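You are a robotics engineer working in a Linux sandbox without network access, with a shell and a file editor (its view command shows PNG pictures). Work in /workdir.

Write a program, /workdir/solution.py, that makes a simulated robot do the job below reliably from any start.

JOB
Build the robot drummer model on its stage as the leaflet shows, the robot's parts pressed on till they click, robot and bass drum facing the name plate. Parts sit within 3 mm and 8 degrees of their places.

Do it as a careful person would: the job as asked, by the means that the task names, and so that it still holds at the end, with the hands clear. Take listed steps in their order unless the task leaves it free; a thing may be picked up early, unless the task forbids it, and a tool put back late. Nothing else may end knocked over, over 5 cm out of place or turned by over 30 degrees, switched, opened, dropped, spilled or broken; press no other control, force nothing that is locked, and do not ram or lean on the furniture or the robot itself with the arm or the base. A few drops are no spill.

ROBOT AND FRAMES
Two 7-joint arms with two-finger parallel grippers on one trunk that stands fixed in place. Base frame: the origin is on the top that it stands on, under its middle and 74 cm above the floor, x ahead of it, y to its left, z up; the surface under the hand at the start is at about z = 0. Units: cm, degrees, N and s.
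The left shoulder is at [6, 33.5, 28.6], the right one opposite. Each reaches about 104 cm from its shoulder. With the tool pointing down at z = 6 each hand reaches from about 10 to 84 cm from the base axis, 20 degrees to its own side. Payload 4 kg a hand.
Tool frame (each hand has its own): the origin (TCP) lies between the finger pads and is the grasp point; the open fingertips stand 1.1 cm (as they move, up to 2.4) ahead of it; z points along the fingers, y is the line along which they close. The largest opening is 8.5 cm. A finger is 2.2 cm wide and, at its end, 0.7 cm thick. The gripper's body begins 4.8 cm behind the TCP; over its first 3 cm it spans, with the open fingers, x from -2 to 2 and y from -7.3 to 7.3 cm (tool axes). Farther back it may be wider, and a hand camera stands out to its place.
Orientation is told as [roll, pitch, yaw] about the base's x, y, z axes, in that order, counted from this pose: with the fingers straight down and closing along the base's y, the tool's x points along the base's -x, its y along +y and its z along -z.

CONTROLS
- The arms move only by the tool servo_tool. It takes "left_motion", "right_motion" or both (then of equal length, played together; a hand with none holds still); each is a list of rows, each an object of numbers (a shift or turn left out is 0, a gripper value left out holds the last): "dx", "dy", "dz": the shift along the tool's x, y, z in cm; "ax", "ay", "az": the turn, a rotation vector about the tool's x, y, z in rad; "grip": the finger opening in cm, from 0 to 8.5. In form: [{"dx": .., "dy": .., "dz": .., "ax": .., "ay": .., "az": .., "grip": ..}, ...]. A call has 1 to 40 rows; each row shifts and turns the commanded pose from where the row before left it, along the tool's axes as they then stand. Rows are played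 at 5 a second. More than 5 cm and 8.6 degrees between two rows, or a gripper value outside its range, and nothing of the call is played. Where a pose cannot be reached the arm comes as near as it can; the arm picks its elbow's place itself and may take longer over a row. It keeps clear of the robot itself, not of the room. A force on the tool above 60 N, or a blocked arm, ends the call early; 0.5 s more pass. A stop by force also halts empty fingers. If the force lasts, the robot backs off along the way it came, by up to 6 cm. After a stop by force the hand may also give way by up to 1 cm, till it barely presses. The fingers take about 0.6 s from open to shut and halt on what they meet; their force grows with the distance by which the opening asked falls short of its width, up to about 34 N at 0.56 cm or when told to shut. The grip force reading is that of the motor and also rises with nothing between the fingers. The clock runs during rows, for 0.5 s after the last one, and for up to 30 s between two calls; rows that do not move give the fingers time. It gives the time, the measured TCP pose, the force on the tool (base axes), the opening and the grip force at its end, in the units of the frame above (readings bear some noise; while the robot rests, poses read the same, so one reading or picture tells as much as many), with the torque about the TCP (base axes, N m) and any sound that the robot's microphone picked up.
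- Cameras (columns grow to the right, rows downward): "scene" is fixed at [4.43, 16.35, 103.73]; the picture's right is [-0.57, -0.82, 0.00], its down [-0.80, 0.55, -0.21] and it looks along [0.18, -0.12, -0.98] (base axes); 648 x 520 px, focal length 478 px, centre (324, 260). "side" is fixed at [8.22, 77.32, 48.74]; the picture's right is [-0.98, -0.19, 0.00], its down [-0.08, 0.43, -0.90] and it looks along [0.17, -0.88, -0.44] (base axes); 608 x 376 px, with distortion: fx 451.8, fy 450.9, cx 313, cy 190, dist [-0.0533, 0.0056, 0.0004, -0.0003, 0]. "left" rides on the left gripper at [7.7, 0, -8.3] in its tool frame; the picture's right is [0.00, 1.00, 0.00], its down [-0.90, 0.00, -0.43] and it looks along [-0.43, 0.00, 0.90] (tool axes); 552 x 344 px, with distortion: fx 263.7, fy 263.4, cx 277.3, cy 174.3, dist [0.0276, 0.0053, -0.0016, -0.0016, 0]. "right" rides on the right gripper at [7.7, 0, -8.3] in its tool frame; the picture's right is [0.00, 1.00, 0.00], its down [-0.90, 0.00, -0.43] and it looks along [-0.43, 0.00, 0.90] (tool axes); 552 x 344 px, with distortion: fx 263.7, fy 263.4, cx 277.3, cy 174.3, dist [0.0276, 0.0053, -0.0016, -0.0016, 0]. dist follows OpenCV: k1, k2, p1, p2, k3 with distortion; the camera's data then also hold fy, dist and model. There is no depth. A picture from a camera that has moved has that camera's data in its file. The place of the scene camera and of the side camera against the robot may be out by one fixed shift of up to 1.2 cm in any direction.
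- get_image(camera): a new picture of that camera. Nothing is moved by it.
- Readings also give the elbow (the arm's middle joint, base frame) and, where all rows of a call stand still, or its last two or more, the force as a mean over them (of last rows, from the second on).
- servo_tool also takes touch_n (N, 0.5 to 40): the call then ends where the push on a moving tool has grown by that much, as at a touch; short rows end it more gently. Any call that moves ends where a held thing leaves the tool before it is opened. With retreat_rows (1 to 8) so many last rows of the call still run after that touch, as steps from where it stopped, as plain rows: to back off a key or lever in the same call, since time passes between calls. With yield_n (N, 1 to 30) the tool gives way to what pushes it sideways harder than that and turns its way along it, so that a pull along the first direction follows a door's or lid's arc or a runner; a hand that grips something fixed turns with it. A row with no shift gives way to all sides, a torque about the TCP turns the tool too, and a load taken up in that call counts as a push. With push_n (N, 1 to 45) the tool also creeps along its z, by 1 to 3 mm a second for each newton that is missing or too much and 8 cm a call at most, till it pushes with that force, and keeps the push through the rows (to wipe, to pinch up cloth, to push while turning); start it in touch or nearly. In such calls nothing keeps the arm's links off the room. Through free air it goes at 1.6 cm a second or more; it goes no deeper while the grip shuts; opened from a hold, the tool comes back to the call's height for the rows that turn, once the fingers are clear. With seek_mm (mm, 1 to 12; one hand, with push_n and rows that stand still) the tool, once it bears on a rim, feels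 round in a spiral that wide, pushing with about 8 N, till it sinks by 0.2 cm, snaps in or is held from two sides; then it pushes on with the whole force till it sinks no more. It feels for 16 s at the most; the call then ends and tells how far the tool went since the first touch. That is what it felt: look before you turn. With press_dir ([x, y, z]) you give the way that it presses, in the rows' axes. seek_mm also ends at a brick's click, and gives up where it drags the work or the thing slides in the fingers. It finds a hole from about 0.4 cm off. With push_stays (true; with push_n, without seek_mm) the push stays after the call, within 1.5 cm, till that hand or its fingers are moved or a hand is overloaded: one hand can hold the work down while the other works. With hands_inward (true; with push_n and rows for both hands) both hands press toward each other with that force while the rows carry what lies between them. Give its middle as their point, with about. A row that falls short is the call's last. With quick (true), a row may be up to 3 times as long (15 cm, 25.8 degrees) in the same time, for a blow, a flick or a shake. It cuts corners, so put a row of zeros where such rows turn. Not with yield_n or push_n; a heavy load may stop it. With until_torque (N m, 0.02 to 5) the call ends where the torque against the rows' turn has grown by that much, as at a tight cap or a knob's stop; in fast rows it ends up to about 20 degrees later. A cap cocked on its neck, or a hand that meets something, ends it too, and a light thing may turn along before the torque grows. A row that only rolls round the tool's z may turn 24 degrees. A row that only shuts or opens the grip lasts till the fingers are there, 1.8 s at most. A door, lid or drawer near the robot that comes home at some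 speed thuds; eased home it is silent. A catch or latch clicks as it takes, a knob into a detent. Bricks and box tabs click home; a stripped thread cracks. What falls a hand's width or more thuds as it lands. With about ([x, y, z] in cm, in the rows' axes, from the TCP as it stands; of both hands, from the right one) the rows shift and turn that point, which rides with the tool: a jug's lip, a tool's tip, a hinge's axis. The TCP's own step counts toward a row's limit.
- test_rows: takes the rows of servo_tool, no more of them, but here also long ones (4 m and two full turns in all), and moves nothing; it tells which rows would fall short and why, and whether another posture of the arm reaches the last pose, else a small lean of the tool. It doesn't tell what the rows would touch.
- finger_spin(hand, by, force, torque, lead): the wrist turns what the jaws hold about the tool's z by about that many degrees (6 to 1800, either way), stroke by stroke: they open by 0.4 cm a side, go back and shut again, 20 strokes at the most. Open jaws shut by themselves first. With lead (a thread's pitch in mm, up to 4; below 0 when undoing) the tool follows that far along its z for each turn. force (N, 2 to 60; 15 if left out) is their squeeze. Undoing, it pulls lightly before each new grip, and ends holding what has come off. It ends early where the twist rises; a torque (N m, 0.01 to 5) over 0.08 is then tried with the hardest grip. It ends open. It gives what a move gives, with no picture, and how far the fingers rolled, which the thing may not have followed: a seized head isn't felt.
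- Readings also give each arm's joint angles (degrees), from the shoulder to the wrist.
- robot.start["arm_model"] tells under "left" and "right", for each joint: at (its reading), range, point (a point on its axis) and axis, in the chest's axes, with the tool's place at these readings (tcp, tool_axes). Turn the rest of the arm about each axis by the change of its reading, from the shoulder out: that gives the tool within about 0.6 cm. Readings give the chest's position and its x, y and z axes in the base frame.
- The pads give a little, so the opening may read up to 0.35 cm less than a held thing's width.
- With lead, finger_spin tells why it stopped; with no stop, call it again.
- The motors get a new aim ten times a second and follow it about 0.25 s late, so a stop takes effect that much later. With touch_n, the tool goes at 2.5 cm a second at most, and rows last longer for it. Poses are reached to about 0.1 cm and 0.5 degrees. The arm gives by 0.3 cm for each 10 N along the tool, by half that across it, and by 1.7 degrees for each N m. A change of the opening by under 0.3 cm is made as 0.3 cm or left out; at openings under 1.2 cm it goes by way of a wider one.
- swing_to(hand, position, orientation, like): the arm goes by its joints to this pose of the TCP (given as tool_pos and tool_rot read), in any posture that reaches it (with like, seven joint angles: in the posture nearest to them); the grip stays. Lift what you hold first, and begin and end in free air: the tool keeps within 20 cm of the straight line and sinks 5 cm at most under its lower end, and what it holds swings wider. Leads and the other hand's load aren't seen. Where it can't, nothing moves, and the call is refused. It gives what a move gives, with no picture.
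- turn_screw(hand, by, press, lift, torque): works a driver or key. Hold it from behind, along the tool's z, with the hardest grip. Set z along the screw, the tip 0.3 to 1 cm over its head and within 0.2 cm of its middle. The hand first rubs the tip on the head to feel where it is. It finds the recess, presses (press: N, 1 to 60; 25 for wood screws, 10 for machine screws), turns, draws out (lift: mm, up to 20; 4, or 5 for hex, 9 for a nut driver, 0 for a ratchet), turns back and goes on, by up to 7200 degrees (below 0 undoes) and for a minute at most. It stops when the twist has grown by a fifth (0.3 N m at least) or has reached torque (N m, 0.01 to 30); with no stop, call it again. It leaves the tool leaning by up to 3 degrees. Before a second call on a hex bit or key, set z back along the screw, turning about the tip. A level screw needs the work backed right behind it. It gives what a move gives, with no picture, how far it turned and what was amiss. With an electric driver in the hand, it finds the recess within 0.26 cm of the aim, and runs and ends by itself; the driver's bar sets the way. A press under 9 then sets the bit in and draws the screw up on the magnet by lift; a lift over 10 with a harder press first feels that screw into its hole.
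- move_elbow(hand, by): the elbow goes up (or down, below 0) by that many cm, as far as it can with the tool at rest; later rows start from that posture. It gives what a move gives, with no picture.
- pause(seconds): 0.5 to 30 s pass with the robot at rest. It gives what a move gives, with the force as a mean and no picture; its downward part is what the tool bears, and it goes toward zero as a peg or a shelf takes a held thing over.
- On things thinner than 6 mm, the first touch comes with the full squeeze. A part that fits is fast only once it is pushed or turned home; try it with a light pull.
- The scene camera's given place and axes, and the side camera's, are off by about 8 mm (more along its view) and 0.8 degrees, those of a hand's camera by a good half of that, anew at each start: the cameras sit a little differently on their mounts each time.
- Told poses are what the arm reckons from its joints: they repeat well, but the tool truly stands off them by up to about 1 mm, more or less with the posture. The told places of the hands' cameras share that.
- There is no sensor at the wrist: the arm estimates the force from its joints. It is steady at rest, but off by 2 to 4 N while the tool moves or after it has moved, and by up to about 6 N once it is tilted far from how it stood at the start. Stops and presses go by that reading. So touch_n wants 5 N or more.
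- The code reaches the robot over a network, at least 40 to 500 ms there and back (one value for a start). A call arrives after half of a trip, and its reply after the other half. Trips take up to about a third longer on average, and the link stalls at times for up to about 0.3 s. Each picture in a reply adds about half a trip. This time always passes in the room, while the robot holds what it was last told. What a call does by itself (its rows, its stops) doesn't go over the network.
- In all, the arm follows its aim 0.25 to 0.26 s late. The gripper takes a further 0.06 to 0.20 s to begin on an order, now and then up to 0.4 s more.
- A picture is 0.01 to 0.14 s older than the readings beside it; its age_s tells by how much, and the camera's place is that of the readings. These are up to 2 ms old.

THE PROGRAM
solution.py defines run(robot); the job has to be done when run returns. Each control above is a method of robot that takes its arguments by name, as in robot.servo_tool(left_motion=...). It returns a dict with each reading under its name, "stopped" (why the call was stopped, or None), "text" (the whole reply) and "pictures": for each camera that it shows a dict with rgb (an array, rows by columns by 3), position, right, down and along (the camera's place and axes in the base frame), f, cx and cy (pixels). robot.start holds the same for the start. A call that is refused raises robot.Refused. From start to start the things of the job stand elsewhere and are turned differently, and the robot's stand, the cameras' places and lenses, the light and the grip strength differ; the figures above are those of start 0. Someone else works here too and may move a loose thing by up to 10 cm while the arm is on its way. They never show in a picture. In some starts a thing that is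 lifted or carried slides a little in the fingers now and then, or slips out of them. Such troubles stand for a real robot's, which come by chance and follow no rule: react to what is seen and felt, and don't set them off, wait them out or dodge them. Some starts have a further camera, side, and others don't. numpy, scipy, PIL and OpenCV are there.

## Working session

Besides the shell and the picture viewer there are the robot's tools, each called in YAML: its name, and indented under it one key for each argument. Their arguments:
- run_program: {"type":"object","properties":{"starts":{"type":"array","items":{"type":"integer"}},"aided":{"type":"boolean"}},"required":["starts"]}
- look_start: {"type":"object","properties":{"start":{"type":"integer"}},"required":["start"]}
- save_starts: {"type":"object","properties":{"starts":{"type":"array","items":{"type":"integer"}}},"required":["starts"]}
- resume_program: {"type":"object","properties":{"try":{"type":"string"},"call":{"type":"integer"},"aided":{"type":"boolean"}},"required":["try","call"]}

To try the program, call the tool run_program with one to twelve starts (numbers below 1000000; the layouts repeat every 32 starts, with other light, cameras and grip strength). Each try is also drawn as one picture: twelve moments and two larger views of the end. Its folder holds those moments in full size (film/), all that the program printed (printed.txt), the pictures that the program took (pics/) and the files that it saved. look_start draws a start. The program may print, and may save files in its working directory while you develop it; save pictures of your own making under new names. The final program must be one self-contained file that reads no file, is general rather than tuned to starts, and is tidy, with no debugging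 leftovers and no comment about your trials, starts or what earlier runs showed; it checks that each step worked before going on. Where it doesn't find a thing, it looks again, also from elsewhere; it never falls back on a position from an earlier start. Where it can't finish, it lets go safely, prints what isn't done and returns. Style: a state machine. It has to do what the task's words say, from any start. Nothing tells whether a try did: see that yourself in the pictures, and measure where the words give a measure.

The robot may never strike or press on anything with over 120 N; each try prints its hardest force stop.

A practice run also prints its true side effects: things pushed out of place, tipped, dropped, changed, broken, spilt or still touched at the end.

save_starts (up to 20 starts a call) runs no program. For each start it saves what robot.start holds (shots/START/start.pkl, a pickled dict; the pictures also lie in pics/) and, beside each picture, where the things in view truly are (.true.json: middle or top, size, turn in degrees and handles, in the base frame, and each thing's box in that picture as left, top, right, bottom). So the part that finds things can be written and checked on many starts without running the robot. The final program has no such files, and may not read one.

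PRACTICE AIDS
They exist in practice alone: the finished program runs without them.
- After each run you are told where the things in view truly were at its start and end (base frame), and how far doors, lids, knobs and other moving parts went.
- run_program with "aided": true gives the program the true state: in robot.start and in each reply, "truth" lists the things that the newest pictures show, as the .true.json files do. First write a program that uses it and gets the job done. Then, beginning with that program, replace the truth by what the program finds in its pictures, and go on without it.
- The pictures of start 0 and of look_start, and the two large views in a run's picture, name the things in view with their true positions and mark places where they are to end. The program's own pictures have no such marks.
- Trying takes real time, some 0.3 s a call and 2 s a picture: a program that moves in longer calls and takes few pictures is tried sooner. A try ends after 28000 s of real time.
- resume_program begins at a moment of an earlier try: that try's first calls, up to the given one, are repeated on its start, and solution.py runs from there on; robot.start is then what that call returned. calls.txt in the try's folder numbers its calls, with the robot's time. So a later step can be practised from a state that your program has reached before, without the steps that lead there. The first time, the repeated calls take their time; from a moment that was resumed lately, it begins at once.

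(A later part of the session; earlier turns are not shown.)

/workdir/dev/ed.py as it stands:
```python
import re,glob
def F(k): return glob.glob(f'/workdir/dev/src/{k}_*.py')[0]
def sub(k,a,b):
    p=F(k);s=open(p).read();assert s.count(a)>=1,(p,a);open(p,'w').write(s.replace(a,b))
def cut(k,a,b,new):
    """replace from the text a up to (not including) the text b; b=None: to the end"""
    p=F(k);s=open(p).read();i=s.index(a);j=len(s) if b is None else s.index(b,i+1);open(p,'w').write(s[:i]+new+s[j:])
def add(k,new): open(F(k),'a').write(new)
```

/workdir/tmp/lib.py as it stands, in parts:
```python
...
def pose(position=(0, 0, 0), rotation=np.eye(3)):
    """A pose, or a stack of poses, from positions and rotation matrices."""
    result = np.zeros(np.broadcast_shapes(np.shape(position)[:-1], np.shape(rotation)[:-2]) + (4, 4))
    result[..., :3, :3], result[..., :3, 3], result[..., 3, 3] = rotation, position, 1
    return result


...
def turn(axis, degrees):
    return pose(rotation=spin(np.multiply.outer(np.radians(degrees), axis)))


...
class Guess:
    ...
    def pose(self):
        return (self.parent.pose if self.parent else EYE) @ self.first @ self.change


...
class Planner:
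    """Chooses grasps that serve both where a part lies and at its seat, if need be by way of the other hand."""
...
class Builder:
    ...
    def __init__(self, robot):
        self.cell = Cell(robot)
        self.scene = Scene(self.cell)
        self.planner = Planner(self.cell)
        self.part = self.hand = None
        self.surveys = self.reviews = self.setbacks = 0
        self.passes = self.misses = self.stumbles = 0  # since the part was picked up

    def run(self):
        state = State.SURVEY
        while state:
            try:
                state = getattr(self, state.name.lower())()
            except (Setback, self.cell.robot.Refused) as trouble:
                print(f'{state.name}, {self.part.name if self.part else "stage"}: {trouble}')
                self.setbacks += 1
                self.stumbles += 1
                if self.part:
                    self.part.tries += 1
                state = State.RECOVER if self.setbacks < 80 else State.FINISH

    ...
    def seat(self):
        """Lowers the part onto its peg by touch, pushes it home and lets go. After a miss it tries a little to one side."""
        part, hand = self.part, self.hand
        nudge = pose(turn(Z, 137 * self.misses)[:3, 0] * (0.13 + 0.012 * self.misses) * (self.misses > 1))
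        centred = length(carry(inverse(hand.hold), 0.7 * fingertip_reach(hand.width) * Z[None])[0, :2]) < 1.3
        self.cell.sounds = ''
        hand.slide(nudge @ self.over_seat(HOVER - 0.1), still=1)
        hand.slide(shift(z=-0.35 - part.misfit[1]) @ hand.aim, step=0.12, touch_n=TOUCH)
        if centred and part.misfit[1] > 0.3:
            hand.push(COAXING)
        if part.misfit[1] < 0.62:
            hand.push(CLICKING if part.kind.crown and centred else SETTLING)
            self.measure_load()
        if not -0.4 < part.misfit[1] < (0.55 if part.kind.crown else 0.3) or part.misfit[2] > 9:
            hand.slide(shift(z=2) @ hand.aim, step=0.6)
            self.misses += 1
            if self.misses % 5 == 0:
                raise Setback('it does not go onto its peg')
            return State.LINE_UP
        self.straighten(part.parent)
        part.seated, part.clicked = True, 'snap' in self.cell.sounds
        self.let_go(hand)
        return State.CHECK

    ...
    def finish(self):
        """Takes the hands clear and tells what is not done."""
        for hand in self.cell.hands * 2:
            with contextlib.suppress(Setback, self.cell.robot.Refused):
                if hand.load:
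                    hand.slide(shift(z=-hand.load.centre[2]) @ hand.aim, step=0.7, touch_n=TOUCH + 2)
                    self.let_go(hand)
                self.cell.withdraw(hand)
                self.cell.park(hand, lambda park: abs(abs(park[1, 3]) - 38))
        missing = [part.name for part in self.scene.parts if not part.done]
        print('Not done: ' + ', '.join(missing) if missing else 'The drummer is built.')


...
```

```bash
cd /workdir; sed -n 1,60p dev/src/10_base.py; cat dev/src/35_search.py; cat dev/build.sh; dev/build.sh; awk 'length>120' solution.py | wc -l;  awk 'length>130 {print FNR": "$0}' solution.py
```

```text
"""Builds the robot drummer model on its stage.

The hand cameras find the parts by fitting solid models of them to the pictures. A state machine takes
the parts in the leaflet's order: it picks each up, passes it to the other hand if it lies awkwardly,
lines it up over its peg, seats it and checks the result. Units are cm, N and s; poses are 4 x 4 matrices.
"""
import contextlib
import enum
import functools
import itertools

import cv2
import numpy as np
from scipy import ndimage
from scipy.spatial import ConvexHull
from scipy.spatial.transform import Rotation

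# ---------------------------------------------------------------------------------------------- poses

EYE = np.eye(4)
X, Y, Z = np.eye(3)
inverse = np.linalg.inv


class Setback(Exception):
    """A step did not come off as planned."""


def length(vectors):
    return np.linalg.norm(vectors, axis=-1)


def unit(vectors):
    return np.asarray(vectors, float) / np.maximum(length(vectors), 1e-9)[..., None]


def pose(position=(0, 0, 0), rotation=np.eye(3)):
    """A pose, or a stack of poses, from positions and rotation matrices."""
    result = np.zeros(np.broadcast_shapes(np.shape(position)[:-1], np.shape(rotation)[:-2]) + (4, 4))
    result[..., :3, :3], result[..., :3, 3], result[..., 3, 3] = rotation, position, 1
    return result


def shift(x=0, y=0, z=0):
    return pose((x, y, z))


def spin(vectors):
    """Rotation matrices for rotation vectors in radians."""
    return Rotation.from_rotvec(np.reshape(vectors, (-1, 3))).as_matrix().reshape(np.shape(vectors) + (3,))


def turn(axis, degrees):
    return pose(rotation=spin(np.multiply.outer(np.radians(degrees), axis)))


def from_motion(motion):
    """The pose for a shift and a rotation vector, six numbers in all."""
    return pose(motion[..., :3], spin(motion[..., 3:]))

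# --------------------------------------------------------------------------------------------- search


class Sight:
    """A picture set against the known solids: how far it sees, and how much each pixel speaks for each colour."""

    def __init__(self, picture, solids):
        self.picture, camera, size = picture, picture.camera, tuple(picture.size)
        self.eye = camera[:3, 3]
        self.lens = np.c_[np.diag([picture.focal] * 2 + [0])[:, :2], (*picture.middle + 0.5, 1)] @ inverse(camera)[:3]
        coarse = cv2.resize(picture.classes, None, fx=0.25, fy=0.25, interpolation=cv2.INTER_AREA)
        rows, columns = np.mgrid[:coarse.shape[0], :coarse.shape[1]] * 4 + 1.5
        rays = np.c_[(np.c_[columns.ravel(), rows.ravel()] - picture.middle) / picture.focal, np.ones(rows.size)] @ camera[:3, :3].T
        depth, known = np.full(len(rays), 500.0), np.zeros((len(rays), 8))
        for shape, frame in (*picture.screens, *solids):
            towards = carry(frame, shape.centre[None])[0] - self.eye
            near = np.flatnonzero(length(np.cross(rays, towards)) < (shape.radius + 0.2) * length(rays))
            hits = shape.hits(carry(inverse(frame), self.eye[None]), rays[near] @ frame[:3, :3])
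            nearest = hits.min(0) < depth[near]
            depth[near[nearest]], known[near[nearest]] = hits.min(0)[nearest], SHOWS_AS[shape.colours[hits.argmin(0)[nearest]]]
        ground = ndimage.gaussian_filter(np.float32(coarse), (10, 10, 0))
        ground[..., [BLUE, RED, YELLOW]] = 0
        ground = 0.84 * ground / (ground.sum(-1, keepdims=True) + 1) + 0.02
        ground = np.maximum(ground, ndimage.maximum_filter(known.reshape(ground.shape), (3, 3, 1)))
        classes = np.float32(picture.classes)
        usual = np.einsum('ijk,ijk->ij', classes, cv2.resize(np.float32(ground), size))
        self.evidence = np.int8(30 * np.log(classes @ np.float32(SHOWS_AS.T) / usual[..., None])).reshape(-1, len(SHOWS_AS))
        self.depth = np.float16(cv2.resize(ndimage.minimum_filter(depth.reshape(rows.shape), 2), size, interpolation=0)).ravel()

    def spots(self, frames, points):
        """Where each point at each pose falls in the picture, as a complex number; its pixel; and whether it is in sight."""
        width, height = self.picture.size.tolist()
        lenses = np.float32(self.lens @ frames)
        u, v, depth = np.moveaxis(lenses[..., :3] @ np.swapaxes(np.float32(points), -1, -2) + lenses[..., 3:], -2, 0)
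        u, v = u / np.maximum(depth, 1), v / np.maximum(depth, 1)
        seen = (depth > 3) & (u > 0) & (u < width) & (v > 0) & (v < height)
        pixels = (np.int32(v) * width + np.int32(u)) * seen
        return (u, v), pixels, seen & (depth < self.depth[pixels] + np.float32(0.6))

    def lookup(self, frames, points):
        return self.spots(frames, points)[1:]


def likeness(shape, frames, sights, count=260):
    """The evidence of colours and edges for the shape at each pose, judged from so many points."""
    points, colours = shape.skin[0][:count], shape.colours[shape.skin[2][:count]]
    strokes, lengths = shape.sketches
    strokes = strokes[:, :12 + count // 7]
    total = np.zeros(len(frames))
    for sight in sights:
        towards = np.einsum('ij,ijk->ik', sight.eye - frames[:, :3, 3], frames[:, :3, :3]) - shape.centre
        lines, nearness = (towards @ SIGHT_LINES.T).argmax(1), 20 / np.maximum(length(towards), 12)
        pixels, seen = sight.lookup(frames, points)
        total += nearness ** 2 * 260 / 30 * (shape.exposure[lines, :count] * seen * sight.evidence[pixels, colours]).mean(1)
        (u, v), pixels, seen = sight.spots(frames, strokes[lines].reshape(len(frames), -1, 3))
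        slant = (u[:, 1::2] - u[:, ::2] - 1j * (v[:, 1::2] - v[:, ::2])) ** 2
        agreement = (sight.picture.edges[pixels[:, ::2]] * slant).real / (np.abs(slant) + 1e-6)
        total += nearness * lengths[lines] * ((agreement - 0.05) * seen[:, ::2]).mean(1)
    return total


def facing(sights, point):
    """The nearest few of the sights that show a point."""
    return sorted((sight for sight in sights if sight.lookup(EYE, point[None])[1][0]), key=lambda sight: length(sight.eye - point))[:7]


def climb(score, frames, pivot, shifts, turns, random, rounds=5, tries=16):
    """Improves each pose by ever smaller random moves about a pivot in its frame. Returns them, the best first."""
    for shrink in 0.72 ** np.arange(rounds):
        moves = random.normal(size=(len(frames), tries, 6)) * shrink * np.r_[np.ones(3) * shifts, np.ones(3) * np.radians(turns)]
        moves *= random.random(moves.shape) < 0.6
        moves[:, 0] = 0
        trials = frames[:, None] @ pose(pivot) @ from_motion(moves) @ pose(-np.array(pivot))
        scores = score(trials.reshape(-1, 4, 4)).reshape(len(frames), tries)
        frames, scores = trials[np.arange(len(frames)), scores.argmax(1)], scores.max(1)
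    return frames[np.argsort(-scores)], -np.sort(-scores)


def find_sheet(sights, colours, x, y, plane, starts, random):
    """Slides a rectangle of these colours, given in a plane of its frame, to where the pictures show it.

    Returns its pose and how well the colours inside and just outside it agree, from -1 to 1.
    """
    grid = random.uniform((x[0] - 3, y[0] - 3, 0), (x[1] + 3, y[1] + 3, 0), (700, 3))
    signs = np.where((grid[:, 0] > x[0]) & (grid[:, 0] < x[1]) & (grid[:, 1] > y[0]) & (grid[:, 1] < y[1]), 1, -1)
    points = carry(plane, grid)
    shares = [sight.picture.classes[..., colours].sum(-1, dtype=np.int16).ravel() for sight in sights]

    def score(frames):
        total = views = 0
        for sight, share in zip(sights, shares):
            pixels, seen = sight.lookup(frames, points)
            total = total + (share[pixels] / np.float32(128) - 1) * seen
            views = views + seen
        return total / (views + 0.3) @ signs / len(signs)

    starts = starts[np.argsort(-score(starts))[:5]]
    frames, scores = climb(score, starts, (0, 0, 0), (2.5, 2.5, 0), (0, 0, 6), random, rounds=9)
    return frames[0], scores[0]


def blobs(sights, keys, solids):
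    """For each key, a tuple of colours: the places that show those colours from all sides, the surest first."""
    grid = np.moveaxis(np.mgrid[-5:64:0.6, -54:54:0.6, 0.5:10:0.6], 0, -1)
    points = grid.reshape(-1, 3)
    total, views = np.zeros((len(keys), len(points)), np.float32), np.zeros(len(points), np.float32)
    for sight in sights:
        pixels, seen = sight.lookup(EYE, points)
        views += seen
        for row, key in zip(total, keys):
            row += sight.evidence[:, key].max(1)[pixels] * seen
    found = {}
    for row, key in zip(total / 30 / (views + 1), keys):
        hot = np.flatnonzero((row > 0.7) & (views > 1))
        for shape, frame in solids:
            hot = hot[shape.distance(carry(inverse(frame), points[hot])) > 0.35]
        solid = np.zeros_like(row)
        solid[hot] = row[hot]
        hot = hot[np.argsort(-(ndimage.uniform_filter(solid.reshape(grid.shape[:3]), 3).ravel() + solid)[hot])]
        found[key] = apart(points[hot], 16)
    return found


def apart(points, count):
    """The first few of the points that are not over one another."""
    kept = []
    while len(points) and len(kept) < count:
        kept.append(points[0])
        points = points[length(points[:, :2] - points[0, :2]) > 3]
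    return kept


#!/bin/bash
# usage: build.sh [extra files]
cd /workdir; cat dev/src/[0-9]*.py "$@" > solution.py
59
733:         rays = np.c_[(np.c_[columns.ravel(), rows.ravel()] - picture.middle) / picture.focal, np.ones(rows.size)] @ camera[:3, :3].T
784:     return sorted((sight for sight in sights if sight.lookup(EYE, point[None])[1][0]), key=lambda sight: length(sight.eye - point))[:7]
1453:                 if part and score > LIKELY and not any(other.pose is not None and overlap(other, kind.shape, frame) for other in batch):
1464:         leaning = pose(tips) @ turn(Z, self.random.uniform(-80, 80, len(tips))) @ turn(Y, 90 - np.degrees(rises)) @ shift(z=-10.75)
1674:         for other_width, (opening, spare, back) in itertools.product(np.unique(widths), ((0, SPARE, 0), (SPARE, 0, 0), (0, SPARE, 2.5))):
1698:             order = order[self.cell.clearance(hand, frames[order], OPEN, (part.shape, hold) if hand is giver else None, [part]) > 2]
1715:         tools = pose(self.random.uniform((22, -32, 0), (46, 32, 0), (count, 3)), spin(self.random.uniform(-3, 3, (count, 1)) * Z) @ np.array(turns)[choice])
```

```bash
cd /workdir; cat > tmp/e.py <<'EOF'
from ed import *
sub(70,'''        nudge = pose(turn(Z, 137 * self.misses)[:3, 0] * (0.13 + 0.012 * self.misses) * (self.misses > 1))
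''','''        way = (self.scene.stage.pose @ turn(Z, 137 * (self.misses - 1)))[:3, :3] @ -Y
        nudge = pose(way * min(0.1 * self.misses, 0.13 + 0.012 * self.misses))
''')
sub(70,'''        self.planner = Planner(self.cell)
''','''        self.planner = Planner(self.cell)
        self.troubles = (Setback, robot.Refused, ValueError, IndexError)  # the last two: a fit or a plan came up empty
''')
sub(70,"except (Setback, self.cell.robot.Refused) as trouble:","except self.troubles as trouble:")
sub(70,"contextlib.suppress(Setback, self.cell.robot.Refused)","contextlib.suppress(*self.troubles)")
EOF
dev/py tmp/e.py; cd dev/src; awk 'length>120 {print substr(FILENAME,1,2) "|" $0}' *.py
```

```text
10|        outside = np.flatnonzero((self.distance(lifted) > 0) & (self.hits(lifted, -normals[chosen]).argmin(0) == owners[chosen]))
10|        return np.float32([area * np.maximum(normals @ line, 0) * (self.hits(points + 20 * line, -line[None]).min(0) > 19.9)
20|              prism(1.35, (y + 0.2, z - 3.8), (y + 1.4, z - 3.1), (y + 3.1, z - 4.7), (y + 3.1, z - 5.6), (y + 0.2, z - 5)),
21|STAND = Shape(*pedestal(1.39), disc(STEEL, 0.24, (1.1, 10.75)), disc(DARK, 0.58, (4.5, 6.5)), disc(DARK, 0.7, (9.4, 9.9)))
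21|# Counted from the leaflet's foot and the board's middle line: the wall, what stands at the table's ends, the rack above.
21|LEAFLET, LEAFLET_FACE = (Shape(block(CREAM, (0, 29.7), (-21, 21), (-depth, 0), place=LEAFLET_PLANE)) for depth in (4, 0.05))
21|TRUNK = Shape(disc(GREY, 4.8, (0, 9)), block(DARK, (-10, 6.5), (-3, 3), (9, 13.5)), rod(DARK, (0, 0, 10), (-6, 0, 90), 3),
22|        self.shape, self.key, self.grips, self.is_round, self.crown, self.seen = shape, key, grips, is_round, crown, seen
22|            for opening, back, need in ((width + 0.3, 0, 0.04), *((width + SPARE, back, 0.2) for back in (0, 1.5, 3, 5))):
22|            return pose(seat[:3, 3], axes(seat[:3, 2], np.cross(self.pose[:3, 1], self.pose[:3, 2] + 1.01 * seat[:3, 2])))
22|    legs = Part('legs', Kind(LEGS, (BLUE,), [((0, 0, 4), X, 3.6, 0), ((0, -2.4, 3.95), X, 3.5, 3), ((0, 0, 0.6), X, 2.4, 4),
22|    torso = Part('torso', Kind(TORSO, (BLUE,), [((0, 0, 2.9), Y, 2.85, 0), ((0, 0, 1.1), Y, 2.85, 1), ((0, 0, 0.5), X, 4, 2),
22|    bass = Part('bass drum', Kind(BASS, (RED, CREAM), [((0, 0, 5.1), Y, 4, 0), ((0, 0, 3.9), X, 5.6, 2)]), stage, (0, -5.2, 1.6))
22|    stands = [Part(f'{size} cymbal\'s stand', stand, stage, (x, -5.2, 1.6)) for size, x in (('large', -9.8), ('small', 9.8))]
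30|    return pose(data['position'], Rotation.from_matrix(np.array([data['right'], data['down'], data['along']]).T).as_matrix())
30|    return np.stack([logs[..., 0] - logs[..., 1], logs[..., 2] - logs[..., 1], np.log(np.float32(rgb).mean(-1) + 10)], -1)
30|        maps = cv2.initUndistortRectifyMap(lens, np.array(data.get('dist', [0.0] * 5)), None, ideal, self.size, cv2.CV_32FC1)
30|    profile = cv2.remap(np.float32(picture.rgb), grid, None, cv2.INTER_CUBIC, borderMode=cv2.BORDER_REPLICATE) @ CONTRASTS
30|    Each picture's camera may give a little, the last one least; with mounts (a guess for each hand) the mounts give too.
35|        rays = np.c_[(np.c_[columns.ravel(), rows.ravel()] - picture.middle) / picture.focal, np.ones(rows.size)] @ camera[:3, :3].T
35|            depth[near[nearest]], known[near[nearest]] = hits.min(0)[nearest], SHOWS_AS[shape.colours[hits.argmin(0)[nearest]]]
35|        self.evidence = np.int8(30 * np.log(classes @ np.float32(SHOWS_AS.T) / usual[..., None])).reshape(-1, len(SHOWS_AS))
35|        self.depth = np.float16(cv2.resize(ndimage.minimum_filter(depth.reshape(rows.shape), 2), size, interpolation=0)).ravel()
35|        """Where each point at each pose falls in the picture, as a complex number; its pixel; and whether it is in sight."""
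35|        total += nearness ** 2 * 260 / 30 * (shape.exposure[lines, :count] * seen * sight.evidence[pixels, colours]).mean(1)
35|    return sorted((sight for sight in sights if sight.lookup(EYE, point[None])[1][0]), key=lambda sight: length(sight.eye - point))[:7]
35|        moves = random.normal(size=(len(frames), tries, 6)) * shrink * np.r_[np.ones(3) * shifts, np.ones(3) * np.radians(turns)]
40|        return pose(self.read('tool_pos'), Rotation.from_euler('xyz', self.read('tool_rot'), True).as_matrix() @ TOOL_DOWN)
40|        """The load as it is to be fitted from this pose on: it can slide and swing between the pads, but not across them."""
40|        return Picture(self, data, [*((gripper(hand.width), hand.tool) for hand in self.cell.hands), (self.other.arm, EYE)])
40|        return leading(in_range.all(1) & (length(forearms[0, 0] - forearms[0, 1]) < 13) & (real > np.minimum(planned - 1, 11.5)))
40|        other_links = other.links(other_tool[None], stays * (other.read('elbow') - other.posture(other.aim[None])[1]))[0]
40|        """At each tool pose (columns), the room that a hand has to each thing, to its joints' limits and to the other arm."""
40|                    return self.shortened(np.concatenate([route, rows, other[-2::-1]])[::1 - attempt % 2 * 2], clear_rows)
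40|        """Takes a hand through free air, getting the other out of the way if it has to. Returns whether there was a way."""
50|        cell.things += [self.board, self.unseen, self.stage, self.leaflet, self.furniture, self.rack, self.trunk, *self.parts]
50|                                                       (18, 6, 10, 58, 29), (35, 0, -60, 70, 27), (45, 15, 150, 62, 28)):
50|        board, agreement = find_sheet(sights, [GREEN], (-15.5, 15.5), (-39, 39), shift(z=BOARD_TOP), starts, self.random)
50|        leaflet, _ = find_sheet(sights, [CREAM, BROWN, BLUE, RED, YELLOW], (0, 20), (-21, 21), LEAFLET_PLANE, starts, self.random)
50|        marks = [np.prod(settle([(STAGE_MARKS, way, EYE)], pictures, [(STAGE_FLOOR, guess.pose)], (2,), mounts), 0).sum()
50|        gaps = [thing.shape.distance(carry(np.float32(inverse(thing.pose) @ frames), shape.tips)).min(1) for thing in supports]
50|            lead = merit - max((other for other, twin, _ in results if not part.kind.alike(frame, twin)), default=merit / 2)
50|            seeds = blobs(sights, keys, self.cell.solids([self.unseen])) if by_colour else dict.fromkeys(keys, self.poles(sights))
50|                if part and score > LIKELY and not any(other.pose is not None and overlap(other, kind.shape, frame) for other in batch):
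50|        leaning = pose(tips) @ turn(Z, self.random.uniform(-80, 80, len(tips))) @ turn(Y, 90 - np.degrees(rises)) @ shift(z=-10.75)
50|            if not (self.confirm(part, part.pose, sights) or self.confirm(part, self.fit(part.kind, target, sights)[1], sights)):
50|        """Brings the other hand's camera to where it sees the held part and its peg across the view of this hand's own."""
50|        hidden = [blocked(point, eyes, solids, 0) for point in (target, target, *carry(hovering, part.shape.skin[0][:14]))]
60|            room[alive] = np.minimum(room[alive], self.cell.clearance(hand, frames[alive], width + spare, skip=[part]) + slack)
60|                onward = min(30, *((self.table(taker, part, moved) + part.kind.grasps[2]).min() for taker in self.cell.hands))
60|        for other_width, (opening, spare, back) in itertools.product(np.unique(widths), ((0, SPARE, 0), (SPARE, 0, 0), (0, SPARE, 2.5))):
60|            order = order[self.cell.clearance(hand, frames[order], OPEN, (part.shape, hold) if hand is giver else None, [part]) > 2]
60|        gaps = length(giver.links(tools[order])[:, :-2, None] - taker.links(tools[order] @ between)[:, None, :-2]).min((1, 2))
60|        tools = part.seat @ shift(z=part.kind.crown + 0.4) @ leans @ pose(rotation=TOOL_DOWN) @ shift(z=-fingertip_reach(0))
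60|        costs = np.concatenate([self.costs(hand, tools, 0.0, part) + 0.25 * hand.effort(tools) + angle(tools[:, :3, 2], -Z) / 10
60|        tools = pose(self.random.uniform((22, -32, 0), (46, 32, 0), (count, 3)), spin(self.random.uniform(-3, 3, (count, 1)) * Z) @ np.array(turns)[choice])
70|State = enum.Enum('State', 'SURVEY CHOOSE FIND PICK SHOVE CARRY PASS_ON LINE_UP SEAT PRESS CHECK SET_DOWN RECOVER REVIEW FINISH')
70|        """Lowers the part onto its peg by touch, pushes it home and lets go. After a miss it tries a little to one side."""
70|            self.hand.slide(pose((parent.seat - parent.pose)[:3] @ self.part.offset[:, 3]) @ self.hand.aim, step=0.1, still=2)
```

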